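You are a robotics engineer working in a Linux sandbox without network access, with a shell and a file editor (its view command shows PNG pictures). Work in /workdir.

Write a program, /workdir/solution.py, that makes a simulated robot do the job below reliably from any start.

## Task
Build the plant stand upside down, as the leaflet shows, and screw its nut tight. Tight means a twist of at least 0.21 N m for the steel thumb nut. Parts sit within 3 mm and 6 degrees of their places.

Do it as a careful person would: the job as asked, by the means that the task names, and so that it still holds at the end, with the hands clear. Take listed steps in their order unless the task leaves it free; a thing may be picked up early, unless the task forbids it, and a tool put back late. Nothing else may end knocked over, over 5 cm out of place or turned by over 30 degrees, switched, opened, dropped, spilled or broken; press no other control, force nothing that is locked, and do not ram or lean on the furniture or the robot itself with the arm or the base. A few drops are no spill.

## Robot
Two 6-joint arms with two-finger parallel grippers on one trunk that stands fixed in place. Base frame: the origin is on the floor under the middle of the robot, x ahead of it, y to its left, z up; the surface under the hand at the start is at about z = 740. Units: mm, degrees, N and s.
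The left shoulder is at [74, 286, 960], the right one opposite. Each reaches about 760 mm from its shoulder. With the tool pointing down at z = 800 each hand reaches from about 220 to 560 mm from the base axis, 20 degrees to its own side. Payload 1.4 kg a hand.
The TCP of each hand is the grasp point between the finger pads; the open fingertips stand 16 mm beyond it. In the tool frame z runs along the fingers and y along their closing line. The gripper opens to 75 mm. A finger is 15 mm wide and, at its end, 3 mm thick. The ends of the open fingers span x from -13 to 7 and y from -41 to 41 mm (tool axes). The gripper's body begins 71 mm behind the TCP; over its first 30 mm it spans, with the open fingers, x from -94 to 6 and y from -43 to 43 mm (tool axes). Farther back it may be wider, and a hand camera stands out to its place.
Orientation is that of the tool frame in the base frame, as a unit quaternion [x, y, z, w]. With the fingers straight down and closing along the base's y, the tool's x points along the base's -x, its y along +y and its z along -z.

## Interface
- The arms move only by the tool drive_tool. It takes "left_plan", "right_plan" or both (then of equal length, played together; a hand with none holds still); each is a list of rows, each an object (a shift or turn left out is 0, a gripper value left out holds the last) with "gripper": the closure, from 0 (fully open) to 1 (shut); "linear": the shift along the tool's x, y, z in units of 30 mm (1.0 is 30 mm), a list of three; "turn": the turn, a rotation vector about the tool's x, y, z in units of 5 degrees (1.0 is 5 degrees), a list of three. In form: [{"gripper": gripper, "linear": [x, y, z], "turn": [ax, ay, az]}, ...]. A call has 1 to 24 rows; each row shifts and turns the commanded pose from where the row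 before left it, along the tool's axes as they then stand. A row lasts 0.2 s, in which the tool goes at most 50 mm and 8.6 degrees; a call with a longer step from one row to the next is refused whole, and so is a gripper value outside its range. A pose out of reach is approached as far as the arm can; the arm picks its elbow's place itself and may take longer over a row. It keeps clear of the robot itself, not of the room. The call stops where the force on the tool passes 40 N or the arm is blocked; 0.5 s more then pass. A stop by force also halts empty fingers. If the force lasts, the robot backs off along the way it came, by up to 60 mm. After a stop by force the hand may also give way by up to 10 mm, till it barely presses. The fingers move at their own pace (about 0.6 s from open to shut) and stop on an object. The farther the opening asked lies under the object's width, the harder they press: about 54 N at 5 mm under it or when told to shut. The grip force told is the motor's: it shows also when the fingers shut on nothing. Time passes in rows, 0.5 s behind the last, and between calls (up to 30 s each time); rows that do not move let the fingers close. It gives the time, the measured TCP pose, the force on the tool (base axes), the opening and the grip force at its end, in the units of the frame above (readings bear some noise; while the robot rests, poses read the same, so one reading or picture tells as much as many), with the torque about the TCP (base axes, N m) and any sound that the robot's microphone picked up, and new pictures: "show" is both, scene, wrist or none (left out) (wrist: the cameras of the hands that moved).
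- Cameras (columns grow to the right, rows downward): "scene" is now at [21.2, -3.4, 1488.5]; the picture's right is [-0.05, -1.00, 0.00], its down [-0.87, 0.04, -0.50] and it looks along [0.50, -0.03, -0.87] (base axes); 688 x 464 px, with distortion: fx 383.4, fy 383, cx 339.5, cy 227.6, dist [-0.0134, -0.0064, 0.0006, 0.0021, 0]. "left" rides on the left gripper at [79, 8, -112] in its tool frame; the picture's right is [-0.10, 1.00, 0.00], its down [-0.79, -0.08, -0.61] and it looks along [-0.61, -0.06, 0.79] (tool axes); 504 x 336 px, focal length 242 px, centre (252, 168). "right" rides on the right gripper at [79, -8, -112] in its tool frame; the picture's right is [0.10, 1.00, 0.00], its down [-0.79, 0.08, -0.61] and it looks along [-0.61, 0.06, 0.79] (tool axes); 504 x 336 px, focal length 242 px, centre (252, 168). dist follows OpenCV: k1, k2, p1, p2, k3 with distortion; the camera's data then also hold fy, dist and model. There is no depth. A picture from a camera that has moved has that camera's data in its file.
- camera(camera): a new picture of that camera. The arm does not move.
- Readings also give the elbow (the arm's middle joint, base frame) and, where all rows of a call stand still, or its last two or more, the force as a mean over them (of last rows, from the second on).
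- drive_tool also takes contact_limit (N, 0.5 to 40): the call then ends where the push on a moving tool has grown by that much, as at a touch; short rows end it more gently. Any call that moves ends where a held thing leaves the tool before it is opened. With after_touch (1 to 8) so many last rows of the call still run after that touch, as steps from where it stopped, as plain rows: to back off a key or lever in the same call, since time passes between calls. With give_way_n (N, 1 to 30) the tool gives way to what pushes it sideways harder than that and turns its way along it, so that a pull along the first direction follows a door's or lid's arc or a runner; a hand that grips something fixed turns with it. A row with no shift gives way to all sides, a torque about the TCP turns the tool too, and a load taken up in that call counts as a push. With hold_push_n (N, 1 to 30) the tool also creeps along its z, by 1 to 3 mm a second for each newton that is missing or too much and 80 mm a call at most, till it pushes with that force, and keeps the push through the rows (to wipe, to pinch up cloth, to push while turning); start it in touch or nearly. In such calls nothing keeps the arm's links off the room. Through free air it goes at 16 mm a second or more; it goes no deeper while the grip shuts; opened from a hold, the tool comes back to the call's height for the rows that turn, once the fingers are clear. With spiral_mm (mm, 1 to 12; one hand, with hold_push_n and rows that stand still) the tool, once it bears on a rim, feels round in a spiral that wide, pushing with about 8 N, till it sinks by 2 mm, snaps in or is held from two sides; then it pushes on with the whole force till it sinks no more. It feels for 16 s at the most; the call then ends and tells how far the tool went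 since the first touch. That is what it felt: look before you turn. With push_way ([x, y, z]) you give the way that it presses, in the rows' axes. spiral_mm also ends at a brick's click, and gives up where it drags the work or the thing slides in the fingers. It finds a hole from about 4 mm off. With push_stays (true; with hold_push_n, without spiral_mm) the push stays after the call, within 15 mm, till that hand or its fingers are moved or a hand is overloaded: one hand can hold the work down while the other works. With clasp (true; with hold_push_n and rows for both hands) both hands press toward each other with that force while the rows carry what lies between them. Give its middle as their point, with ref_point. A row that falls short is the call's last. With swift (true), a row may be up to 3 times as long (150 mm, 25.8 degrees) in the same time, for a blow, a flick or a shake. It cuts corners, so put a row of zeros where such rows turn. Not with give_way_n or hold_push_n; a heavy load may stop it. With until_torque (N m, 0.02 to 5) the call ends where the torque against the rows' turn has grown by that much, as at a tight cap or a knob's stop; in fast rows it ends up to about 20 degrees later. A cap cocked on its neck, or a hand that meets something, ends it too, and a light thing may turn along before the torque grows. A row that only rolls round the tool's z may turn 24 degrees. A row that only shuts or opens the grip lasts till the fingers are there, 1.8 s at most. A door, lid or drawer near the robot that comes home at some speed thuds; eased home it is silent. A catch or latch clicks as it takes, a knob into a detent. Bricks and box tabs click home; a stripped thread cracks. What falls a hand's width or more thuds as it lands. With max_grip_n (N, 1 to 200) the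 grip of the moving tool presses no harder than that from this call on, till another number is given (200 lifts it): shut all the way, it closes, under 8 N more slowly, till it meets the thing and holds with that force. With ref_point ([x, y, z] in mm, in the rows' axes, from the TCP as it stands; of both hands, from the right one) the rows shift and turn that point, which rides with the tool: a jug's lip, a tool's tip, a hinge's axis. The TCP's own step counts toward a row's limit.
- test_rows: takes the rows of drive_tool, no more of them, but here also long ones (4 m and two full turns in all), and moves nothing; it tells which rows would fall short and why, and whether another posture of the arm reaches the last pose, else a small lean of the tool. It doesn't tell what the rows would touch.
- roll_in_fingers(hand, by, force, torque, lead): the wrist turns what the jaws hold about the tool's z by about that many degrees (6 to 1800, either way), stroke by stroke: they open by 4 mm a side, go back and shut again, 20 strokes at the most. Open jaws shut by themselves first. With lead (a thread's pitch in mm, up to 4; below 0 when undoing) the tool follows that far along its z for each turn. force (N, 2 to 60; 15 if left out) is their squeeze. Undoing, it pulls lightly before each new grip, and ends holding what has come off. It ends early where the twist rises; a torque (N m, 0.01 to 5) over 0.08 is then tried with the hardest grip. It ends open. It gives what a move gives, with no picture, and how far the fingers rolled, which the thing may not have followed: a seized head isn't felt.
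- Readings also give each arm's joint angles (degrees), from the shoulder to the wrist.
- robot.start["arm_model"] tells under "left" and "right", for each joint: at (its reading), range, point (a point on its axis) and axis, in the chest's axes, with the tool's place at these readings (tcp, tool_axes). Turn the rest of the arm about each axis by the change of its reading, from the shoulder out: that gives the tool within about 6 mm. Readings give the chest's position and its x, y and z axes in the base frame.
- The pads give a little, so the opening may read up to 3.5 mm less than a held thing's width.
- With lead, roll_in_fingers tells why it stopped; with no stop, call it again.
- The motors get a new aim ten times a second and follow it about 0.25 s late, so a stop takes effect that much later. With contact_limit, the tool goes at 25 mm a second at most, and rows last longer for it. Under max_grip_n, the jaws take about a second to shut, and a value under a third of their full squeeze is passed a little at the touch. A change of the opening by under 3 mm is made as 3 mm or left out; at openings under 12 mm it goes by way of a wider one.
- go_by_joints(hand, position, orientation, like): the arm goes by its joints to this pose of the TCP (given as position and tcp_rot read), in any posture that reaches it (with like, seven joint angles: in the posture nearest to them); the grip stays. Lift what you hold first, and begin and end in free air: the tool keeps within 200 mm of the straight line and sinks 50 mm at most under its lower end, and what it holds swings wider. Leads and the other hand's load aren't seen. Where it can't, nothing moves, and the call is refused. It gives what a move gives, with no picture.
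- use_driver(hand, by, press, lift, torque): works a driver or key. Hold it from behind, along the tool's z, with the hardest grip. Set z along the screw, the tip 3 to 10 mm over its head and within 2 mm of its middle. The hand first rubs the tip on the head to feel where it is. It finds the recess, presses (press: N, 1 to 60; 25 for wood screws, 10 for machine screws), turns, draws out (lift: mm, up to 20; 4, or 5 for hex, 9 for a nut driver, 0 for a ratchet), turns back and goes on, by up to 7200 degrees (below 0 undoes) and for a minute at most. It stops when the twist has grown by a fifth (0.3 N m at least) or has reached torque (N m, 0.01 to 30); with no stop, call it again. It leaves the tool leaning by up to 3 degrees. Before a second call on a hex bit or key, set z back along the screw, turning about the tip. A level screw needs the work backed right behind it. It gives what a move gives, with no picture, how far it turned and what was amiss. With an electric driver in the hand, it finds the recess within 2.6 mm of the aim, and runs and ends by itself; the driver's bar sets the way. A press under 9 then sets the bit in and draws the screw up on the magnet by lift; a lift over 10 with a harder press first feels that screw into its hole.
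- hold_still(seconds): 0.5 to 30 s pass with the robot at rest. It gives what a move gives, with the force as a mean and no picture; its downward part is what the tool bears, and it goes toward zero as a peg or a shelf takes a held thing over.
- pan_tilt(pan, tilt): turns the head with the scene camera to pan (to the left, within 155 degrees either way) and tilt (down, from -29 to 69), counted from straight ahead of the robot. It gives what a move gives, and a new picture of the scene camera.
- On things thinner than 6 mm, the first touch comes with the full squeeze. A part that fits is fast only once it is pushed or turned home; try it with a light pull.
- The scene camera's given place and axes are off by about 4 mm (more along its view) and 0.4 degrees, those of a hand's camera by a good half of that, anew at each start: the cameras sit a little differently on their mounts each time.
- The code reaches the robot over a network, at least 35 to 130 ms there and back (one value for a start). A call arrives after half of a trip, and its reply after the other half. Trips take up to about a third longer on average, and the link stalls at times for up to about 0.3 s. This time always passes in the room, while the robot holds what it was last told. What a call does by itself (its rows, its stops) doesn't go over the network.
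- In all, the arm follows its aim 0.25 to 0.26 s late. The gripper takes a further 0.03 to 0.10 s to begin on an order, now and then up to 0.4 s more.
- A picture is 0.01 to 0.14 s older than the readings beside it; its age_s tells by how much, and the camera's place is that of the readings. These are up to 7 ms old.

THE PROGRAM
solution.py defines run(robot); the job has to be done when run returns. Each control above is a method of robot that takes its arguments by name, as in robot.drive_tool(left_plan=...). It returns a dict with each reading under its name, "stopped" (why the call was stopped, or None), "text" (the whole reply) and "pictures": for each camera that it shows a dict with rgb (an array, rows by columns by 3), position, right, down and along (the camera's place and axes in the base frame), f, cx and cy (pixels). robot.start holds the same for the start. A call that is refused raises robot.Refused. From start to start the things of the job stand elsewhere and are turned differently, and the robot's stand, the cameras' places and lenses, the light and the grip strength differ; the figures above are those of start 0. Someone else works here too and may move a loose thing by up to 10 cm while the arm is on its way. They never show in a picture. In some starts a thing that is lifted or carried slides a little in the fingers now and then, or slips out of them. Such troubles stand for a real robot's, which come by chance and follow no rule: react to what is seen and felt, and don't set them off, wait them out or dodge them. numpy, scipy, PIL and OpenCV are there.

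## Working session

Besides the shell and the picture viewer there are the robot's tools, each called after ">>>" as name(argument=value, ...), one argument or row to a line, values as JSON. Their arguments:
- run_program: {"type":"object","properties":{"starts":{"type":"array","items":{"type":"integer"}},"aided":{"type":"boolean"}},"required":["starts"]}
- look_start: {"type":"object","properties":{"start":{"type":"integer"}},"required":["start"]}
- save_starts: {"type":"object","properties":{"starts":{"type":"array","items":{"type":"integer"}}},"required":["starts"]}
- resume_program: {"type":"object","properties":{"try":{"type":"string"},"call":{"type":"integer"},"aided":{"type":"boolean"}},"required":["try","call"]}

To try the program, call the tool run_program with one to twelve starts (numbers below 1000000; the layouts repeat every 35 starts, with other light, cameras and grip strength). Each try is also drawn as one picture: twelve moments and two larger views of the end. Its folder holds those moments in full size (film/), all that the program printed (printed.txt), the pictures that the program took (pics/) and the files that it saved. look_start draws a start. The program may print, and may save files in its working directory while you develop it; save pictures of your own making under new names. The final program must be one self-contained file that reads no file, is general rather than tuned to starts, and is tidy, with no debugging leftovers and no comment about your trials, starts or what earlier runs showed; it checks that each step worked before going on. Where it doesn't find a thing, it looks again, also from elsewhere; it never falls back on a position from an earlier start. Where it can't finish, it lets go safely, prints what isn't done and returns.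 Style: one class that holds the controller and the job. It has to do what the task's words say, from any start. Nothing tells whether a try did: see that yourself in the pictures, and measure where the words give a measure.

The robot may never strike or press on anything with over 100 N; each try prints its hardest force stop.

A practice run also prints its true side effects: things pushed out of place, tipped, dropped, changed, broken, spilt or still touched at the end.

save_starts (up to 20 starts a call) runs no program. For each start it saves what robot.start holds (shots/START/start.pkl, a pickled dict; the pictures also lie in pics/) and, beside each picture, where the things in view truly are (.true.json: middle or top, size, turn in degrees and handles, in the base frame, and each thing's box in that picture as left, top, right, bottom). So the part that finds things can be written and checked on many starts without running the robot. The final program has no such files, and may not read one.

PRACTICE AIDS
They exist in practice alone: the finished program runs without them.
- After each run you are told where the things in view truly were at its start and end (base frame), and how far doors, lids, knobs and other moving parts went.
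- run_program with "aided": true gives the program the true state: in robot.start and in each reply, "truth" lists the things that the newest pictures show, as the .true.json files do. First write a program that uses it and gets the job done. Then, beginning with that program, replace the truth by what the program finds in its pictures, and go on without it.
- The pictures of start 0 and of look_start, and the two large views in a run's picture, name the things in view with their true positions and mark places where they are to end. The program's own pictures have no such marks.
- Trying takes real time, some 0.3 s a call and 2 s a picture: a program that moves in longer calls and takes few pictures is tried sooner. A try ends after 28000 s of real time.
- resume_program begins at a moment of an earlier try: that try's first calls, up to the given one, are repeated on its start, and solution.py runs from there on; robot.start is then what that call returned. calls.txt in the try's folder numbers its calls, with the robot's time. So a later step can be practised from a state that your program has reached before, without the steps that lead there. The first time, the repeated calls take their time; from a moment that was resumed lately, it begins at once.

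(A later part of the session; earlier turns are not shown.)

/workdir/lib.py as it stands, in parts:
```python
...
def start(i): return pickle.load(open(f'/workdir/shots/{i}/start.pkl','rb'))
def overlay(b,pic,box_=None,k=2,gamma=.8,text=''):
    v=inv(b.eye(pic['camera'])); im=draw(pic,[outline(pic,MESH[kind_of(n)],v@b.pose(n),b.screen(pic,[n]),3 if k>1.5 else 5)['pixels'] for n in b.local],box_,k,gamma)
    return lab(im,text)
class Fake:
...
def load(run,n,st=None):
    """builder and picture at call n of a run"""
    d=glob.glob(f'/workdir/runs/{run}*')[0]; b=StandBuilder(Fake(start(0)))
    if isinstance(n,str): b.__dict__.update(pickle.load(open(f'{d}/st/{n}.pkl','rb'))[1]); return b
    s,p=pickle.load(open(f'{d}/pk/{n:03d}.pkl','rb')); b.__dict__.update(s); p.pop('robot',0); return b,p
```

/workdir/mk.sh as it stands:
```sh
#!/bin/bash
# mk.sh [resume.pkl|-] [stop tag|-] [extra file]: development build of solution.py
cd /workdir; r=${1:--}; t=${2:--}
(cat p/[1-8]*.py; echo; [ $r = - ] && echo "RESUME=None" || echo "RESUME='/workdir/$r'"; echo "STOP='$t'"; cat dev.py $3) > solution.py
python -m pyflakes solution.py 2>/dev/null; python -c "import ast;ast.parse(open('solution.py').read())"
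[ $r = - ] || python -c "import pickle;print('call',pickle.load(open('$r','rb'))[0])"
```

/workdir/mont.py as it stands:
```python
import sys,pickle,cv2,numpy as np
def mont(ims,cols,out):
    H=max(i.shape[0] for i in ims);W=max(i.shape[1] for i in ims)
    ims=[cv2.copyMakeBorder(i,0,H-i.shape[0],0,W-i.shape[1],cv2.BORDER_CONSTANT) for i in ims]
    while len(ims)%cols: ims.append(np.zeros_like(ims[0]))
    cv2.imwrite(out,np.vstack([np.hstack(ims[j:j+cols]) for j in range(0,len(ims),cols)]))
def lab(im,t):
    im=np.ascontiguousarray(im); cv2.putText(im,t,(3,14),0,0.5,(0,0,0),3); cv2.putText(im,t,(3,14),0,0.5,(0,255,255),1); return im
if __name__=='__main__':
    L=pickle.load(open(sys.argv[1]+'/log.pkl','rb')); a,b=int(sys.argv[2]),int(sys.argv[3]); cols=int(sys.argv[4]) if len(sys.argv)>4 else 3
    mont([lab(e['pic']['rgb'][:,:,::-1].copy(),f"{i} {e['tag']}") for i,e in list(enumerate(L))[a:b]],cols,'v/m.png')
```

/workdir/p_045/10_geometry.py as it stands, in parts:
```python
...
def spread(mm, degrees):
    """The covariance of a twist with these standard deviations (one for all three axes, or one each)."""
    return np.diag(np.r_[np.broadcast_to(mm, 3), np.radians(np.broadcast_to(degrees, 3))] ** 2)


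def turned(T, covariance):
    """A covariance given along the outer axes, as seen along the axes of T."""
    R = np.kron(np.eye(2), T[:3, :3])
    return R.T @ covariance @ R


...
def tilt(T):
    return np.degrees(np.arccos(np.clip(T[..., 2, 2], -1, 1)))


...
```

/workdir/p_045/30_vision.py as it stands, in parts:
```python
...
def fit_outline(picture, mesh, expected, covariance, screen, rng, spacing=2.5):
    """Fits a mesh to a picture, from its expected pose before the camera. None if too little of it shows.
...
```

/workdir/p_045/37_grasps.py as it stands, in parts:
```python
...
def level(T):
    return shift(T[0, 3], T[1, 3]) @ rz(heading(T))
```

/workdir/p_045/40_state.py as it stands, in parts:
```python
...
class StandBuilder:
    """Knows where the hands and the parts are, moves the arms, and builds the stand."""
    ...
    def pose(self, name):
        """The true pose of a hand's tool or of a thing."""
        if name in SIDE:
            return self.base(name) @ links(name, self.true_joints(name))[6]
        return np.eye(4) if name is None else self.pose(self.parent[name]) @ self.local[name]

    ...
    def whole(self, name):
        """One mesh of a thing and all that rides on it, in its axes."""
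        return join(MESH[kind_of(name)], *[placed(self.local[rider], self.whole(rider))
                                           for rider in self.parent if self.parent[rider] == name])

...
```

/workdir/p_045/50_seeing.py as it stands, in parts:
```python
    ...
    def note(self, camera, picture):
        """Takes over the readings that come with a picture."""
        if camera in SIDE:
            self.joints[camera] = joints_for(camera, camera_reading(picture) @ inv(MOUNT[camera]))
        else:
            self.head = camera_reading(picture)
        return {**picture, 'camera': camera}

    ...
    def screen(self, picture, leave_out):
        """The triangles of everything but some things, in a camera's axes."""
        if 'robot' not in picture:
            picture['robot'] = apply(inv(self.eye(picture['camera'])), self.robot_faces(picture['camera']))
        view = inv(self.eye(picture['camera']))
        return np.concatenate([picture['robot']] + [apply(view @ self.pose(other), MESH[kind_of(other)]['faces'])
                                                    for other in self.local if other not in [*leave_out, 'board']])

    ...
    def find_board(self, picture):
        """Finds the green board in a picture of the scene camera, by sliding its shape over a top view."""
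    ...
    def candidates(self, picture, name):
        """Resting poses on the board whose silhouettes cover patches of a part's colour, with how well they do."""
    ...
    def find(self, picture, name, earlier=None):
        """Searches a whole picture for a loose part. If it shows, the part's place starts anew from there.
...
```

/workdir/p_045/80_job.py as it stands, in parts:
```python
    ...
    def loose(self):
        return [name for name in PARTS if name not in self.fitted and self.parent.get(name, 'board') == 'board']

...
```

>>> resume_program(
  try="046_start331",
  call=632,
  aided=true,
)

```text
start 331: the program ran to its end; ended at 951 s after 1 calls; force stops 0; side effects: none; picture: runs/047_start331/film.png
truly, at the start (base frame, mm): round stand top middle [346.0, 9.0, 839.0], turned -66.0 degrees; maple cleat middle [280.0, 302.0, 761.0], turned -92.0 degrees; turned pillar middle [448.0, 349.0, 815.0], turned 87.0 degrees; curved walnut leg middle [453.0, -170.0, 810.0], turned -1.0 degrees; curved walnut leg middle [452.0, -226.0, 810.0], turned -1.0 degrees; curved walnut leg middle [451.0, -282.0, 810.0], turned -1.0 degrees; curved walnut leg middle [451.0, -338.0, 810.0], turned -1.0 degrees; brass leg plate middle [543.0, -77.0, 758.0], turned 18.0 degrees; steel thumb nut middle [360.0, 379.0, 760.0], turned 30.0 degrees; pillar holder middle [515.0, 289.0, 763.0], turned -91.0 degrees; plant stand board middle [431.0, 1.0, 746.0], turned -91.0 degrees; leg holder middle [427.0, -253.0, 768.0], turned -91.0 degrees
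truly, at the end (base frame, mm): round stand top middle [358.0, 14.0, 839.0], turned 97.0 degrees; maple cleat middle [359.0, 14.0, 777.0], turned -83.0 degrees; turned pillar middle [359.0, 14.0, 833.0], turned -174.0 degrees; curved walnut leg middle [365.0, -51.0, 904.0], turned -84.0 degrees; curved walnut leg middle [294.0, 7.0, 904.0], turned -174.0 degrees; curved walnut leg middle [423.0, 20.0, 904.0], turned 6.0 degrees; curved walnut leg middle [352.0, 78.0, 904.0], turned 96.0 degrees; brass leg plate middle [358.0, 14.0, 903.0], turned -60.0 degrees; steel thumb nut middle [358.0, 14.0, 918.0], turned -46.0 degrees; plant stand board middle [431.0, 1.0, 746.0], turned -91.0 degrees; leg holder middle [427.0, -253.0, 768.0], turned -91.0 degrees; pillar holder middle [515.0, 290.0, 763.0], turned -91.0 degrees; plant stand leaflet middle [729.0, -94.0, 873.0], turned -94.0 degrees
end of last stroke Tz [0.08, 0.01, 0.17] F [-2.9, 1.7, 0.2] gap 28.8 j7 24.8 [('round stand top', None, None), ('curved walnut leg', None, None), ('steel thumb nut', None, None)]
[0.162, 0.976, -0.04, 0.14] [354.7, 7.3, 931.9]
open Tz [0.0, -0.02, 0.08] F [-1.0, 0.6, -0.8] gap 44.7 j7 24.2 [('round stand top', None, None), ('curved walnut leg', None, None), ('steel thumb nut', None, None)]
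[{'name': 'round stand top', 'centre': [358.0, 14.0, 839.0], 'size': [174.0, 174.0, 173.0], 'yaw': 97.0, 'tilt': 0, 'foot_top_z': [752.0, 925.0]}, {'name': 'maple cleat', 'centre': [359.0, 14.0, 777.0], 'size': [130.0, 44.0, 18.0], 'yaw': -83.0, 'tilt': 0, 'foot_top_z': [768.0, 786.0]}, {'name': 'turned pillar', 'centre': [359.0, 14.0, 833.0], 'size': [48.0, 48.0, 127.0], 'yaw': -174.0, 'tilt': 0, 'foot_top_z': [770.0, 897.0]}, {'name': 'curved walnut leg', 'centre': [365.0, -51.0, 904.0], 'size': [100.0, 14.0, 96.0], 'yaw': -84.0, 'tilt': 1, 'foot_top_z': [855.0, 953.0]}, {'name': 'curved walnut leg', 'centre': [294.0, 7.0, 904.0], 'size': [100.0, 14.0, 96.0], 'yaw': -174.0, 'tilt': 1, 'foot_top_z': [855.0, 953.0]}, {'name': 'curved walnut leg', 'centre': [423.0, 20.0, 904.0], 'size': [100.0, 14.0, 96.0], 'yaw': 6.0, 'tilt': 1, 'foot_top_z': [855.0, 953.0]}, {'name': 'curved walnut leg'
```

```bash
cd /workdir && cat > solution.py <<'EOF'
import numpy as np
from scipy.spatial.transform import Rotation
def run(robot):
    def show(tag, r):
        t = {x['name']: x for x in r.get('truth', [])}
        n, p = t.get('steel thumb nut'), t.get('round stand top')
        print(tag, 'Tz', r['left_ft_torque'][2], 'Fz', r['left_ft_force'][2], 'gap', r['left_finger_gap'],
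              'nut', n and (n['yaw'], n['foot_top_z']), 'top', p and p['yaw'], 'rel', n and p and (n['yaw'] - p['yaw']) % 360)
        return r
    R = Rotation.from_quat(robot.start['left_tcp_rot']).as_matrix()
    up = R.T @ [0, 0, 1.0]
    def row(deg, dz=0, g=1.0):
        return {'gripper': g, 'turn': list(up * deg / 5), 'linear': list(up * dz / 30)}
    show('start', robot.start)
    show('open', robot.drive_tool(left_plan=[row(0, 0, 0.4)] * 5, show='wrist'))
    robot.drive_tool(left_plan=[row(5, 0, 0.4)] * 5)
    show('free turn', robot.drive_tool(left_plan=[row(-4, 0, 0.4)] * 2 + [row(0, 0, 0.4)] * 2, show='wrist'))
    show('shut', robot.drive_tool(left_plan=[row(0)] * 5, show='wrist'))
    show('press', robot.drive_tool(left_plan=[row(0, -2)] * 5, show='wrist'))
    for i in range(14):
        show(f'turn {2 * i + 2}', robot.drive_tool(left_plan=[row(-2, -0.5), row(0), row(0)], show='wrist'))
    show('open', robot.drive_tool(left_plan=[row(0, 1, 0.4)] * 5, show='wrist'))
EOF
python - <<'EOF'
import cv2,numpy as np
d='/workdir/runs/046_start330/pics/'
n=['467_left','470_left','472_left','476_left','479_left','486_left','487_right','502_left','503_right','507_left','509_scene','511_left','513_left','596_left','598_left','612_left']
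ims=[]
for x in n:
    im=cv2.resize(cv2.imread(d+x+'.png'),(400,267)); cv2.putText(im,x,(4,18),0,.6,(0,255,255),2); ims.append(im)
cv2.imwrite('/workdir/m330.png',np.vstack([np.hstack(ims[i:i+4]) for i in range(0,16,4)]))
EOF
```

```text
(no output)
```

>>> resume_program(
  try="046_start331",
  call=632,
  aided=true,
)

```text
start 331: the program ran to its end; ended at 976 s after 20 calls; force stops 0; side effects: none; picture: runs/048_start331/film.png
truly, at the start (base frame, mm): round stand top middle [346.0, 9.0, 839.0], turned -66.0 degrees; maple cleat middle [280.0, 302.0, 761.0], turned -92.0 degrees; turned pillar middle [448.0, 349.0, 815.0], turned 87.0 degrees; curved walnut leg middle [453.0, -170.0, 810.0], turned -1.0 degrees; curved walnut leg middle [452.0, -226.0, 810.0], turned -1.0 degrees; curved walnut leg middle [451.0, -282.0, 810.0], turned -1.0 degrees; curved walnut leg middle [451.0, -338.0, 810.0], turned -1.0 degrees; brass leg plate middle [543.0, -77.0, 758.0], turned 18.0 degrees; steel thumb nut middle [360.0, 379.0, 760.0], turned 30.0 degrees; pillar holder middle [515.0, 289.0, 763.0], turned -91.0 degrees; plant stand board middle [431.0, 1.0, 746.0], turned -91.0 degrees; leg holder middle [427.0, -253.0, 768.0], turned -91.0 degrees
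truly, at the end (base frame, mm): round stand top middle [361.0, 16.0, 839.0], turned 74.0 degrees; maple cleat middle [361.0, 16.0, 777.0], turned -106.0 degrees; turned pillar middle [361.0, 16.0, 833.0], turned 164.0 degrees; curved walnut leg middle [343.0, -46.0, 904.0], turned -106.0 degrees; curved walnut leg middle [299.0, 34.0, 904.0], turned 164.0 degrees; curved walnut leg middle [423.0, -2.0, 904.0], turned -16.0 degrees; curved walnut leg middle [380.0, 78.0, 904.0], turned 74.0 degrees; brass leg plate middle [361.0, 17.0, 903.0], turned -83.0 degrees; steel thumb nut middle [361.0, 16.0, 918.0], turned -72.0 degrees; plant stand board middle [431.0, 1.0, 746.0], turned -91.0 degrees; leg holder middle [427.0, -253.0, 768.0], turned -91.0 degrees; pillar holder middle [515.0, 290.0, 763.0], turned -91.0 degrees; plant stand leaflet middle [729.0, -94.0, 873.0], turned -94.0 degrees
start Tz 0.17 Fz 0.2 gap 28.8 nut (-46.0, [909.0, 926.0]) top 97.0 rel 217.0
open Tz 0.08 Fz -0.8 gap 44.7 nut (-46.0, [909.0, 926.0]) top 97.0 rel 217.0
free turn Tz 0.0 Fz 1.2 gap 44.7 nut (-46.0, [909.0, 926.0]) top 97.0 rel 217.0
shut Tz 0.01 Fz -0.1 gap 28.3 nut (-46.0, [909.0, 926.0]) top 97.0 rel 217.0
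press Tz 0.08 Fz 6.5 gap 28.3 nut (-46.0, [909.0, 926.0]) top 97.0 rel 217.0
turn 2 Tz 0.26 Fz 5.3 gap 28.3 nut (-47.0, [909.0, 926.0]) top 96.0 rel 217.0
turn 4 Tz 0.44 Fz 4.7 gap 28.3 nut (-48.0, [909.0, 926.0]) top 95.0 rel 217.0
turn 6 Tz 0.47 Fz 5.4 gap 28.3 nut (-50.0, [909.0, 926.0]) top 94.0 rel 216.0
turn 8 Tz 0.36 Fz 5.4 gap 28.3 nut (-52.0, [909.0, 926.0]) top 92.0 rel 216.0
turn 10 Tz 0.42 Fz 5.0 gap 28.3 nut (-54.0, [909.0, 926.0]) top 90.0 rel 216.0
turn 12 Tz 0.49 Fz 6.5 gap 28.3 nut (-56.0, [909.0, 926.0]) top 89.0 rel 215.0
turn 14 Tz 0.4 Fz 6.9 gap 28.3 nut (-58.0, [909.0, 926.0]) top 87.0 rel 215.0
turn 16 Tz 0.43 Fz 5.7 gap 28.3 nut (-60.0, [909.0, 926.0]) top 85.0 rel 215.0
turn 18 Tz 0.38 Fz 5.2 gap 28.3 nut (-62.0, [909.0, 926.0]) top 83.0 rel 215.0
turn 20 Tz 0.37 Fz 7.8 gap 28.3 nut (-64.0, [909.0, 926.0]) top 81.0 rel 215.0
turn 22 Tz 0.43 Fz 7.4 gap 28.3 nut (-66.0, [909.0, 926.0]) top 80.0 rel 214.0
turn 24 Tz 0.43 Fz 5.7 gap 28.3 nut (-68.0, [909.0, 926.0]) top 78.0 rel 214.0
turn 26 Tz 0.39 Fz 4.6 gap 28.3 nut (-70.0, [909.0, 926.0]) top 76.0 rel 214.0
turn 28 Tz 0.38 Fz 6.4 gap 28.3 nut (-72.0, [909.0, 926.0]) top 74.0 rel 214.0
open Tz 0.05 Fz 0.5 gap 45.4 nut (-72.0, [909.0, 926.0]) top 74.0 rel 214.0
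```

View /workdir/m330.png

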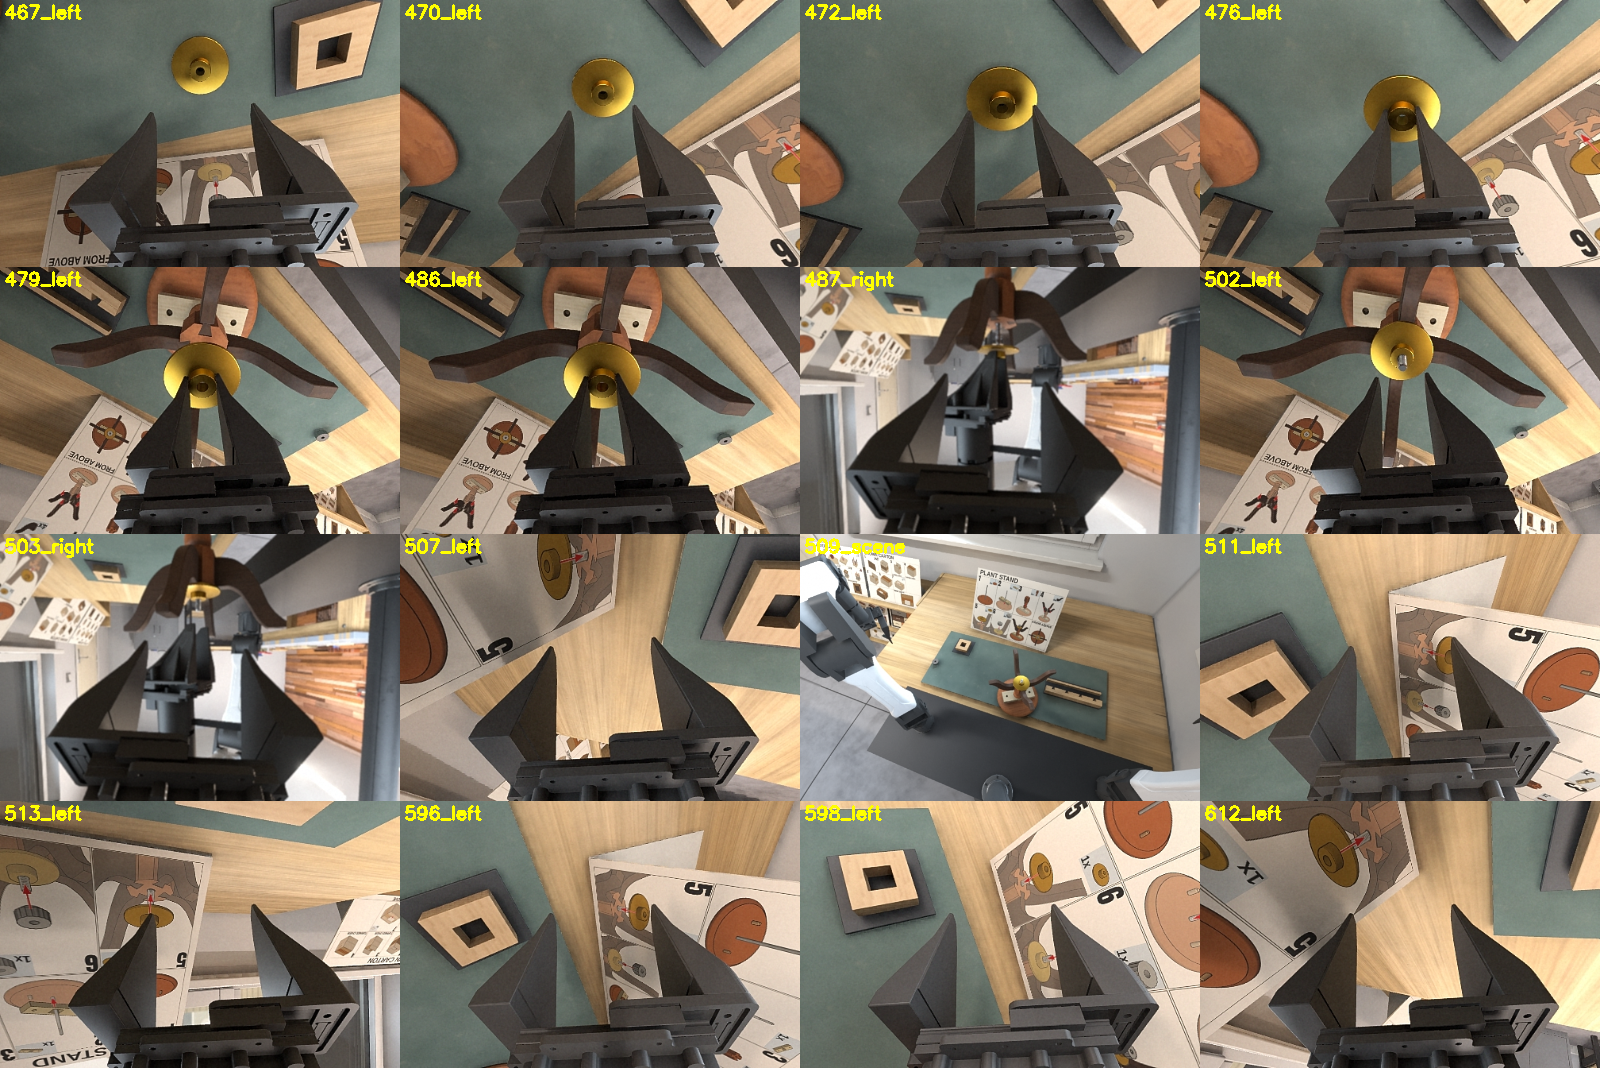

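```bash
cd /workdir && cp clean_045.py solution.py && sed -n '/def candidates/,/def ousted/p' p/50_seeing.py && sed -n '/found += \[(score/,$p' p/50_seeing.py && grep -n -i "leaflet" p/*.py; grep -n "def tint_map" -A40 p/35_colour.py
```

```text
    def candidates(self, picture, name):
        """Resting poses on the board whose silhouettes cover patches of a part's colour, with how well they do."""
        kind, camera = kind_of(name), picture['camera']
        eye = inv(self.pose('board')) @ self.eye(camera)
        free = self.free_view(picture, set(self.local) - {*self.see_through(name), 'board', 'rack' * (kind == 'leg')})
        scale = picture['f'] / (1.15 * eye[2, 3])
        tint = np.float32(tint_map(kind, picture, self.balance(picture), scale) * free)
        picture, tint, free = padded(picture, 80), np.pad(tint, 80), np.pad(free, 80)
        size = scale * {'top': 170, 'cleat': 50, 'pillar': 45, 'leg': 30, 'plate': 55, 'nut': 26}[kind]
        patches = cv2.GaussianBlur(tint, (0, 0), size / 4)
        rows, columns = np.nonzero((patches == cv2.dilate(patches, np.ones((int(size), int(size))))) & (patches > 0.25))

        def ground(pixel, height):
            direction = eye[:3, :3] @ ray(picture, pixel)
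            return eye[:3, 3] + direction * (height - eye[2, 3]) / min(direction[2], -0.01)

        spots = [np.array([u, v], float) for _, u, v in sorted(zip(-patches[rows, columns], columns, rows))]
        places = np.array([ground(spot, MIDDLE[kind][2]) for spot in spots]).reshape(-1, 3)
        on_table = (distance(places, BACKDROP) > 0) & (np.abs(places[:, :2] - [45, 0]) < [275, 650]).all(1)
        spots = np.array(spots)[on_table][:12 if kind == 'nut' else 5]
        found = []
        for spot in spots:
            for rest, period in RESTS[kind]:
                middle = apply(rest, MIDDLE[kind])
                if kind == 'leg' and middle[2] > 10 and (np.abs(ground(spot, middle[2])[:2]) > [155, 395]).any():
                    continue  # Beside the board, shadows look like a leg on its edge.
                tries = []
                for yaw in np.arange(0, max(period, 1), 12):
                    local = shift(*ground(spot, middle[2])[:2]) @ rz(yaw) @ shift(*-middle[:2]) @ rest
                    mask = cover(picture, moved_solids(inv(eye) @ local, SOLIDS[kind]))
                    score, offset = overlap(mask, tint, free, int(size * 0.7) + 2)
                    tries.append((score,
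                                  shift(*(ground(spot + offset, middle[2]) - ground(spot, middle[2]))[:2]) @ local))
                found += sorted(tries, key=lambda item: -item[0])[:2]
        found = [item for item in found if item[0] > 0.2 and distance(apply(item[1], SKIN[kind]), BACKDROP).min() > -20]
        found = [(score, way) for score, flat in sorted(found, key=lambda item: -item[0])[:8]
                 for way in supported(kind, flat, eye[:3, 3])]
        found = [item for item in found if item[0] > found[0][0] - 0.25]
        likely = [(self.local[name], 2, 1.5)] if self.parent.get(name) == 'board' else []
        if kind == 'leg':
            likely += [(self.local['rack'] @ shift(z=lift) @ slot, 4, 3) for slot in self.free_slots(name)
                       for lift in (0, 12)]
        for way in likely:
            mask = cover(picture, moved_solids(inv(eye) @ way[0], SOLIDS[kind]))
            found.append((max(overlap(mask, tint, free, 6)[0], 0.1), way))
        return found

    def spun(self, picture, mesh, spins, local, screen, margin=0):
        """A part with a round silhouette, turned about its own axis so that its pins or slots lie on edges.

        A turn of more than a few degrees has to be better by a margin.
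        """
        view = inv(self.eye(picture['camera'])) @ self.pose('board')

        def score(spin):
            line = outline(picture, mesh, view @ local @ rz(spin), screen)
            if not len(line['weight']):
                return 0
            offsets, strengths, _ = edges_near(picture, line, 2, 2)
            return line['weight'] @ ((sharpness(strengths) * np.exp(-offsets ** 2 / 2)).max(1) - 0.35)

        return local @ rz(max(spins, key=lambda spin: score(spin) - margin * (abs(spin) > 4)))

    def check_pins(self, picture):
        """Only its pins show how the bare top is turned, and an outline may cling to a pin's wrong side."""
        screen = self.screen(picture, ['top'])
        shown = outline(picture, PINS, inv(self.eye(picture['camera'])) @ self.pose('top'), screen)['weight'].sum()
        local = self.spun(picture, PINS, np.arange(-90, 90, 2), self.local['top'], screen, 4)
        if shown > 8 and angle_of(inv(local) @ self.local['top']) > 5:
            self.local['top'] = local
            self.loosen('top', 0, (0, 0, 2))
            self.measure(picture, 'top')

    def rivals(self, name, local):
        """The other loose parts that take up the same space as a part at a pose on the board."""
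        inside = apply(self.pose('board') @ local, CORE[kind_of(name)])
        return [other for other in self.loose() if other in self.local and other not in (name, 'top')
                and np.mean(distance(inside, self.solids([other])) < 0) > 0.15]

    def ousted(self, name):
                found += [(score - doubt, local, turned(inv(local), covariance))] * bool(score > 1.05)
        if not found:
            return False
        self.put(name, 'board', *max(found, key=lambda item: item[0])[1:])
        self.missed.update(self.rivals(name, self.local[name]))
        for other in riders:
            self.measure(picture, other)
        return bool(self.seen & set(riders))
p/80_job.py:488:        """Fits the parts of one step of the leaflet. A part that fails is tried once more after the others."""
17:def tint_map(kind, picture, board_colour, pixels_per_mm):
18-    """How well each pixel's colour, taken relative to the board's, suits a kind of part: 0 to 1."""
19-    features = colour_features(cv2.GaussianBlur(picture['rgb'], (0, 0), 0.6))
20-    red, blue, light = np.moveaxis(features - board_colour, -1, 0)
21-    if kind in ('top', 'pillar'):
22-        return (ramp(red - 0.12 * np.clip(-light, -0.5, 0), 0.33, 0.45) * ramp(light, -1.5, -0.9)
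23-                * ramp(blue, -0.7, -0.5))
24-    if kind == 'leg':
25-        return ramp(red, 0.15, 0.27) * ramp(light, -0.2, -0.6)
26-    window = 2 * int(pixels_per_mm * {'cleat': 80, 'plate': 70, 'nut': 36}[kind]) + 1
27-    ground = colour_features(cv2.medianBlur(picture['rgb'], min(window, 151)))
28-    odd = ramp(np.linalg.norm((features - ground) * [1, 1, 0.22], axis=-1), 0.05, 0.13) * ramp(red, 0.03, 0.09)
29-    if kind == 'cleat':
30-        return odd * ramp(red, 0.42, 0.32) * ramp(light, -0.1, 0.3) * ramp(blue, -0.45, -0.3)
31-    if kind == 'plate':
32-        return odd * np.maximum(ramp(blue + 0.8 * red, 0.05, -0.1), 0.75 * ramp(light, 0.3, 0.55))
33-    return odd * ramp(red, 0.34, 0.26) * ramp(blue, -0.22, -0.12)
34-
35-
36-def cover(picture, solids):
37-    """A mask of the pixels that solids, given in the camera's axes, cover."""
38-    image = np.zeros(picture['rgb'].shape[:2], np.uint8)
39-    for solid in solids:
40-        points = corners(solid).reshape(-1, 3)
41-        ahead, behind = points[points[:, 2] > 15, None], points[points[:, 2] <= 15]
42-        cuts = ahead + (behind - ahead) * (ahead[..., 2:] - 15) / (ahead - behind)[..., 2:]
43-        points = np.r_[ahead[:, 0], cuts.reshape(-1, 3)]
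44-        if len(points) > 2:
45-            hull = cv2.convexHull(np.int32(np.clip(project(picture, points), -20000, 20000) * 16))
46-            cv2.fillConvexPoly(image, hull, 1, shift=4)
47-    return image
48-
49-
50-def overlap(mask, tint, free, reach):
51-    """Slides a silhouette by up to reach pixels to where it holds the most tint and has the least around it."""
52-    u, v, width, height = cv2.boundingRect(mask)
53-    if min(width, height) < 3:
54-        return 0, np.zeros(2)
55-    band = max(min(width, height) // 7, 2)
56-    inside = np.float32(np.pad(mask[v:v + height, u:u + width], band))
57-    around = cv2.dilate(inside, np.ones((2 * band + 1, 2 * band + 1))) - inside
```

```bash
cd /workdir && cat lib.py; sed -n 1,20p dev.py; sed -n '/def dump/,/def mark/p' dev.py | head -5; tail -22 dev.py; ls shots | wc -l; ls y*.py t*.py w*.py | tr '\n' ' '
```

```text
import os,glob,pickle,sys,time,json
exec(''.join(open(f).read() for f in sorted(glob.glob('/workdir/p/[1-8]*.py'))))
from mont import mont,lab
np.set_printoptions(precision=2,suppress=True,linewidth=170)
def draw(pic,outs,box_=None,k=2,gamma=.8):
    x0,y0,x1,y1=box_ or (0,0,*pic['rgb'].shape[1::-1])
    im=pic['rgb'][y0:y1,x0:x1,::-1].astype(np.float32)/255
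    im=(np.clip(cv2.resize(im,None,fx=k,fy=k,interpolation=cv2.INTER_CUBIC),0,1)**gamma*255).astype(np.uint8).copy()
    for uv in outs:
        for u,v in uv: cv2.circle(im,(int((u-x0+.5)*k*16-8),int((v-y0+.5)*k*16-8)),10 if k<3 else 16,(255,0,255),-1,cv2.LINE_AA,4)
    return im
def start(i): return pickle.load(open(f'/workdir/shots/{i}/start.pkl','rb'))
def overlay(b,pic,box_=None,k=2,gamma=.8,text=''):
    v=inv(b.eye(pic['camera'])); im=draw(pic,[outline(pic,MESH[kind_of(n)],v@b.pose(n),b.screen(pic,[n]),3 if k>1.5 else 5)['pixels'] for n in b.local],box_,k,gamma)
    return lab(im,text)
class Fake:
    def __init__(s,st): s.start=st
def ideal(i):
    """A builder that knows layout i from the truth."""
    from g2 import true_world
    W=true_world(i); b=StandBuilder(Fake(start(i%35))); z=spread(.1,.1); b.covariance*=1e-4
    b.put('board',None,W['board'],z)
    for n,l in HOLDERS.items(): b.put(n,'board',l,z)
    for l in LEGS: b.put(l,'rack',IN_RACK[l],z)
    for n in('top','cleat','pillar','plate','nut'):
        if n not in W: W[n]=W['board']@shift(0,350,0)
        T=W[n]
        if n=='pillar' and W.get('pillar_tilt',0)>45: T=T@shift(z=63.5)@rz(90)@ry(W['pillar_tilt'])@shift(z=-63.5); T=shift(z=(752 if apply(T,[0,0,63.5])[2]>768 else 740)-apply(T,SKIN[n])[:,2].min())@T
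        b.put(n,'board',inv(W['board'])@T,z)
    return b
def describe(b,n,c):
    if c is None: return f'{n}:NONE'
    G=c[2]; return f"{n}:{c[0]:.1f}{c[1][0]},lean{180-tilt(G):.0f}"+(f',x{G[0,3]:.0f}' if n=='cleat' else '')
def load(run,n,st=None):
    """builder and picture at call n of a run"""
    d=glob.glob(f'/workdir/runs/{run}*')[0]; b=StandBuilder(Fake(start(0)))
    if isinstance(n,str): b.__dict__.update(pickle.load(open(f'{d}/st/{n}.pkl','rb'))[1]); return b
    s,p=pickle.load(open(f'{d}/pk/{n:03d}.pkl','rb')); b.__dict__.update(s); p.pop('robot',0); return b,p

# ======== development wrapper
import os, pickle, time, traceback, sys
sys.path.insert(0,'/workdir')
np.set_printoptions(precision=1,suppress=True,linewidth=200)
LOG=open('log.txt','w',buffering=1)
class Counted:
    def __init__(s,robot): s.r=robot; s.start=robot.start; s.n=0; s.Refused=robot.Refused; s.clock=0
    def __getattr__(s,k):
        def f(**a):
            s.n+=1; r=getattr(s.r,k)(**a); s.clock=r.get('clock',s.clock)
            t=[l for l in r.get('text','').split('\n') if l and not any(l.startswith(p) for p in('clock','left_','right_','chest','head','right joints','left joints'))]
            if k!='camera' and t and t!=['every row is in reach']: LOG.write(f'   [{s.n}] {k}: {" | ".join(t)[:330]}\n')
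            return r
        return f
def tw(T): return twist(T)*[1,1,1,57.3,57.3,57.3]
class Dev(StandBuilder):
    def say(s,*a): LOG.write(f'[{s.robot.n} {s.robot.clock:.0f}s] '+' '.join(str(x) for x in a)+'\n')
    def dump(s): return {k:v for k,v in s.__dict__.items() if k not in('robot','reply')}|{'reply':{k:v for k,v in s.reply.items() if k!='pictures'}}
    def mark(s,tag):
    def dump(s): return {k:v for k,v in s.__dict__.items() if k not in('robot','reply')}|{'reply':{k:v for k,v in s.reply.items() if k!='pictures'}}
    def mark(s,tag):
        s.trace=(name,seat,gate); ok=super().enter(name,seat,gate,*a); s.say('enter',name,ok); return ok
    def drive(s,h,path,free=True,push=0.,**k):
        s.info=dict(free=free,push=np.ravel(push)[-1],load=s.load(h),trim=s.trim[h].copy()); return super().drive(h,path,free,push,**k)
    def let_go(s,*a): s.trace=None; return super().let_go(*a)
    def send(s,h,steps,**k):
        push=round(float(getattr(s,'info',{}).get('push',0)),1); ok=super().send(h,steps,**k); r=s.reply
        with open('sends.pkl','ab') as f: pickle.dump(dict(n=s.robot.n,hand=h,aim=s.aim[h],ok=ok,k=k,q=s.joints[h],want=s.wanted[h],way=s.way[h],F=r[h+'_ft_force'],M=r[h+'_ft_torque'],held=s.held(h),clock=r['clock'],gap=s.opening(h),info=s.__dict__.pop('info',None)),f)
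        if getattr(s,'trace',None) and s.parent[s.trace[0]]==h:
            name,seat,gate=s.trace; at=inv(s.pose(SEATS[kind_of(name)][0])@seat@shift(z=gate))
            s.say('   at',tw(at@s.pose(name)),'want',tw(at@s.goal(h)@s.local[name])[:3],'push',push)
        return ok
def run(robot):
    if RESUME:
        b=Dev(Counted(type('R',(),{'start':pickle.load(open('/workdir/shots/0/start.pkl','rb')),'Refused':0})()))
        n,d=pickle.load(open(RESUME,'rb')); b.__dict__.update(d); b.robot=Counted(robot); b.robot.n=n; b.trace=None
    else: b=Dev(Counted(robot))
    t=time.time()
    try: MAIN(b)
    except KeyboardInterrupt: pass
    except Exception: LOG.write(traceback.format_exc()); print(traceback.format_exc()[-500:])
    b.say('END',b.fitted); print('fitted',b.fitted,f'real {time.time()-t:.0f}s cpu {time.process_time():.0f}s')
def MAIN(b): b.build()
35
t1.py t2.py t3.py t4.py t5.py t6.py t7.py t8.py truth.py w1.py w2.py w3.py w4.py w5.py w6.py w7.py w8.py w9.py wrapit.py y1.py y10.py y11.py y12.py y13.py y14.py y2.py y3.py y4.py y5.py y6.py y7.py y8.py y9.py 
```

```bash
cd /workdir && export OMP_NUM_THREADS=1 OPENBLAS_NUM_THREADS=1 && grep -n "BACKDROP =" -B1 -A3 p/*.py && grep -n "def park" -A16 p/*.py | head -24 && cat runs/046_start330/pics/509_scene.json | tr -d ' \n'; echo; cat > y15.py <<'EOF'
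from lib import *
d='/workdir/runs/046_start330/pics/'
def pic(n):
    p=json.load(open(d+n+'.json')); p['rgb']=cv2.imread(d+n+'.png')[:,:,::-1].copy(); return p
st=start(15); b=StandBuilder(Fake(st))
for h in SIDE: b.joints[h]=np.array(PARKED[h],float) if 'PARKED' in globals() else b.joints[h]
ims=[]
for n in ('004_scene','509_scene'):
    p=b.note('scene',pic(n)); print(n,b.find_board(p),b.pose('board')[:3,3])
    if n[0]=='0':
        for k in b.loose(): print(k,b.find(p,k), k in b.local and b.pose(k)[:3,3])
        b.local.pop('nut',0); b.parent.pop('nut',0)
    p['view']=inv(b.eye('scene'))@b.pose('board'); p['screen']=b.screen(p,['nut'])
    for region,(local,h,l) in b.candidates(p,'nut'):
        f=fit_outline(p,b.whole('nut') if 'nut' in b.local else MESH['nut'],p['view']@local,turned(inv(level(local))@local,spread((4,4,h),(l,l,7))),p['screen'],b.rng)
        print(f'  region {region:.2f}',(b.pose('board')@local)[:3,3],'board',local[:3,3],f'tilt {tilt(local):.0f}',f and f"support {f['support']:.2f} len {f['length']:.1f}")
    print(b.find(p,'nut'), 'nut' in b.local and b.pose('nut')[:3,3])
    ims.append(overlay(b,p,(150,130,420,340),3))
cv2.imwrite('m330b.png',np.hstack(ims))
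EOF
python y15.py
```

```text
p/20_shapes.py-204-TABLE = block(-900, 900, -1200, 1200, -100, -BOARD_THICKNESS)
p/20_shapes.py:205:BACKDROP = [block(0, 600, y0, y1, 0, 290, pose=shift(x, 0, -BOARD_THICKNESS) @ ry(12))
p/20_shapes.py-206-            for x, y0, y1 in ((192, -900, 240), (300, 240, 450), (215, 450, 1200))]
p/20_shapes.py-207-
p/20_shapes.py-208-
p/60_moving.py:217:    def park(self, hand):
p/60_moving.py-218-        """Takes a hand up and aside, out of the scene camera's view of the board."""
p/60_moving.py-219-        middle = self.pose('board')[:3, 3]
p/60_moving.py-220-        bearing = np.clip(np.degrees(np.arctan2(middle[1], middle[0])), -50, 50) / 2 + 47 * SIDE[hand]
p/60_moving.py-221-        T = shoulder(hand) @ rz(bearing) @ shift(270, 0, 50) @ DOWN
p/60_moving.py-222-        return np.linalg.norm((self.pose(hand) - T)[:3, 3]) < 40 or self.travel(hand, T)
p/60_moving.py-223-
p/60_moving.py-224-    def go_and_see(self, hand, targets, ranges, heights, cost, keep_off=()):
p/60_moving.py-225-        """Takes a hand's camera to where it has a free view of points. False if it finds no such place."""
p/60_moving.py-226-        for _ in range(4):
p/60_moving.py-227-            T = self.viewpoint(hand, targets, ranges, heights, cost, keep_off)
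p/60_moving.py-228-            if T is None or self.travel(hand, T):
p/60_moving.py-229-                return T is not None
p/60_moving.py-230-            self.failed[hand].append(T)
p/60_moving.py-231-        return False
p/60_moving.py-232-
p/60_moving.py-233-    def viewpoint(self, hand, targets, ranges, heights, cost, keep_off):
{"position":[17.8,21.0,1488.5],"right":[0.3127,-0.9499,0.0],"down":[-0.823,-0.2709,-0.4993],"along":[0.4742,0.1561,-0.8664],"f":307.5,"cx":339.5,"cy":227.6,"fy":307.2,"dist":[-0.0134,-0.0064,0.0006,0.0021,0],"model":"radial","age_s":0.036}
004_scene True [391.6   60.26 752.24]
top True [432.46  61.2  752.25]
cleat True [255.86 273.3  752.2 ]
pillar True [570.03  14.15 741.52]
plate True [462.55 230.56 752.1 ]
nut True [342.28 438.75 752.04]
  region 0.50 [332.44 438.59 766.92] board [-58.68 378.45  14.85] tilt 90 support 0.57 len 19.6
  region 0.50 [337.57 444.73 766.92] board [-53.55 384.6   14.85] tilt 90 support 0.58 len 22.1
  region 0.44 [346.54 442.18 769.17] board [-44.58 382.05  17.1 ] tilt 180 support 0.63 len 33.4
  region 0.42 [345.39 443.72 752.07] board [-45.72 383.6    0.  ] tilt 0 support 0.85 len 21.3
  region 0.41 [587.58  71.7  754.98] board [196.61  11.67   2.85] tilt 90 support 0.50 len 21.4
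  region 0.40 [588.76  73.13 754.97] board [197.79  13.1    2.85] tilt 90 support 0.52 len 21.1
  region 0.37 [223.97 316.93 767.02] board [-167.09  256.75   14.85] tilt 90 support 0.47 len 24.5
  region 0.37 [226.96 318.15 758.51] board [-164.1   257.98    6.34] tilt 52 support 0.61 len 17.4
  region 0.36 [585.53  81.76 757.22] board [194.56  21.73   5.1 ] tilt 180 support 0.46 len 32.4
True [342.4  438.72 752.04]
509_scene True [391.47  60.65 751.98]
  region 0.63 [519.79  87.48 766.75] board [128.29  26.94  14.85] tilt 90 support 0.54 len 21.9
  region 0.63 [517.25  89.34 766.75] board [125.75  28.81  14.85] tilt 90 support 0.50 len 19.9
  region 0.53 [518.71  98.74 769.  ] board [127.2  38.2  17.1] tilt 180 support 0.37 len 34.8
  region 0.52 [321.29 162.57 766.84] board [-70.28 101.85  14.85] tilt 90 support 0.34 len 22.1
  region 0.52 [514.95  96.98 751.9 ] board [123.45  36.45   0.  ] tilt 0 support 0.38 len 22.8
  region 0.51 [326.6  161.13 766.84] board [-64.97 100.42  14.85] tilt 90 support 0.36 len 23.7
  region 0.51 [334.98 443.82 766.78] board [-56.86 383.12  14.85] tilt 90 support 0.56 len 22.1
  region 0.51 [348.59 431.12 766.78] board [-43.23 370.43  14.85] tilt 90 support 0.51 len 25.7
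False False
```

```bash
cd /workdir && ./mk.sh - nut_gate
```

```text
(no output)
```

>>> run_program(
  starts=[330],
)

```text
start 330: the program ran to its end; ended at 633 s after 439 calls; force stops 0; side effects: stand nut is still touched; picture: runs/049_start330/film.png
truly, at the start (base frame, mm): round stand top middle [427.0, 59.0, 839.0], turned -90.0 degrees; maple cleat middle [250.0, 271.0, 761.0], turned -104.0 degrees; turned pillar middle [472.0, 452.0, 815.0], turned -59.0 degrees; curved walnut leg middle [413.0, -111.0, 810.0], turned 0.0 degrees; curved walnut leg middle [413.0, -167.0, 810.0], turned 0.0 degrees; curved walnut leg middle [414.0, -223.0, 810.0], turned 0.0 degrees; curved walnut leg middle [414.0, -279.0, 810.0], turned 0.0 degrees; brass leg plate middle [456.0, 230.0, 758.0], turned -90.0 degrees; steel thumb nut middle [336.0, 437.0, 760.0], turned -95.0 degrees; pillar holder middle [465.0, 350.0, 763.0], turned -90.0 degrees; plant stand board middle [387.0, 59.0, 746.0], turned -90.0 degrees; leg holder middle [388.0, -195.0, 768.0], turned -90.0 degrees; plant stand leaflet middle [681.0, 156.0, 873.0], turned -95.0 degrees
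truly, at the end (base frame, mm): round stand top middle [293.0, 24.0, 839.0], turned 120.0 degrees; maple cleat middle [293.0, 24.0, 777.0], turned 120.0 degrees; turned pillar middle [293.0, 24.0, 833.0], turned 121.0 degrees; curved walnut leg middle [238.0, -10.0, 904.0], turned -149.0 degrees; curved walnut leg middle [326.0, -32.0, 904.0], turned -59.0 degrees; curved walnut leg middle [349.0, 57.0, 904.0], turned 31.0 degrees; curved walnut leg middle [260.0, 79.0, 904.0], turned 121.0 degrees; brass leg plate middle [293.0, 25.0, 903.0], turned -128.0 degrees; steel thumb nut middle [292.0, 23.0, 965.0], turned 150.0 degrees; plant stand board middle [387.0, 59.0, 746.0], turned -90.0 degrees; leg holder middle [388.0, -195.0, 768.0], turned -90.0 degrees; pillar holder middle [465.0, 350.0, 763.0], turned -90.0 degrees; plant stand leaflet middle [691.0, 155.0, 873.0], turned -97.0 degrees
fitted ['cleat', 'pillar', 'leg1', 'leg2', 'leg3', 'leg4', 'plate'] real 727s cpu 77s
```

```bash
cd /workdir && cp clean_045.py solution.py; grep -n "find nut\|locate nut\|MARK\|locate\b" runs/049_start330/log.txt | cut -c1-200 | head -70
```

```text
8:[3 7s] find nut True [618.9 362.7 739.8] yaw 1 tilt 0 nut:0.47/19/0
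15:[17 45s] MARK begun
18:[20 47s] locate cleat True
24:[31 61s] MARK cleat_held
27:[37 76s] MARK cleat_gate
38:[55 88s] MARK cleat_done
43:[62 104s] locate pillar True
49:[70 114s] MARK pillar_held
52:[74 124s] MARK pillar_gate
69:[104 147s] MARK pillar_done
75:[116 165s] MARK leg1_held
78:[121 174s] MARK leg1_gate
98:[155 201s] MARK leg1_done
101:[160 211s] locate top True
114:[185 244s] MARK leg2_held
117:[194 269s] MARK leg2_gate
130:[216 283s] MARK leg2_done
133:[221 293s] locate top True
146:[248 327s] MARK leg3_held
149:[254 340s] MARK leg3_gate
180:[285 387s] MARK leg3_done
183:[289 400s] locate top True
196:[314 434s] MARK leg4_held
201:[321 453s] MARK leg4_gate
217:[345 474s] MARK leg4_done
220:[349 485s] locate plate True
226:[358 495s] MARK plate_held
229:[364 507s] MARK plate_gate
241:[384 520s] MARK plate_done
243:[388 532s] find nut True [619.6 360.6 742.5] yaw 12 tilt 4 nut:0.43/61/2 WIDE-nut:0.43/61/2
245:[390 537s] find nut True [619.9 356.  736.4] yaw 2 tilt 6 nut:0.45/63/0 WIDE-nut:0.43/63/0
246:[390 537s] locate nut True
251:[395 547s] find nut True [616.5 363.  739.5] yaw 0 tilt 0 nut:0.50/18/0
253:[398 552s] find nut False 
256:[402 561s] find nut True [616.3 360.5 741.5] yaw -4 tilt 1 nut:0.43/63/1 WIDE-nut:0.43/64/2
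258:[404 565s] find nut True [625.4 365.4 737.1] yaw -11 tilt 13 nut:0.43/65/1 WIDE-nut:0.44/65/1
259:[404 565s] locate nut True
264:[409 577s] find nut True [629.4 377.8 752.1] yaw 108 tilt 90 nut:0.71/17/0
266:[412 583s] find nut False 
269:[416 591s] find nut False nut:0.35/64/0 WIDE-nut:0.36/64/0
272:[420 601s] find nut True [688.3 283.1 739.5] yaw -1 tilt 0 nut:0.55/46/0 WIDE-nut:0.55/46/0
274:[422 606s] find nut False 
276:[424 610s] find nut True [340.2 439.8 751.7] yaw 1 tilt 0 nut:0.93/47/0
278:[426 612s] find nut True [340.2 440.  752.7] yaw 0 tilt 2 nut:0.83/61/0
279:[426 612s] locate nut True
285:[435 622s] MARK nut_held
288:[439 633s] MARK nut_gate
```

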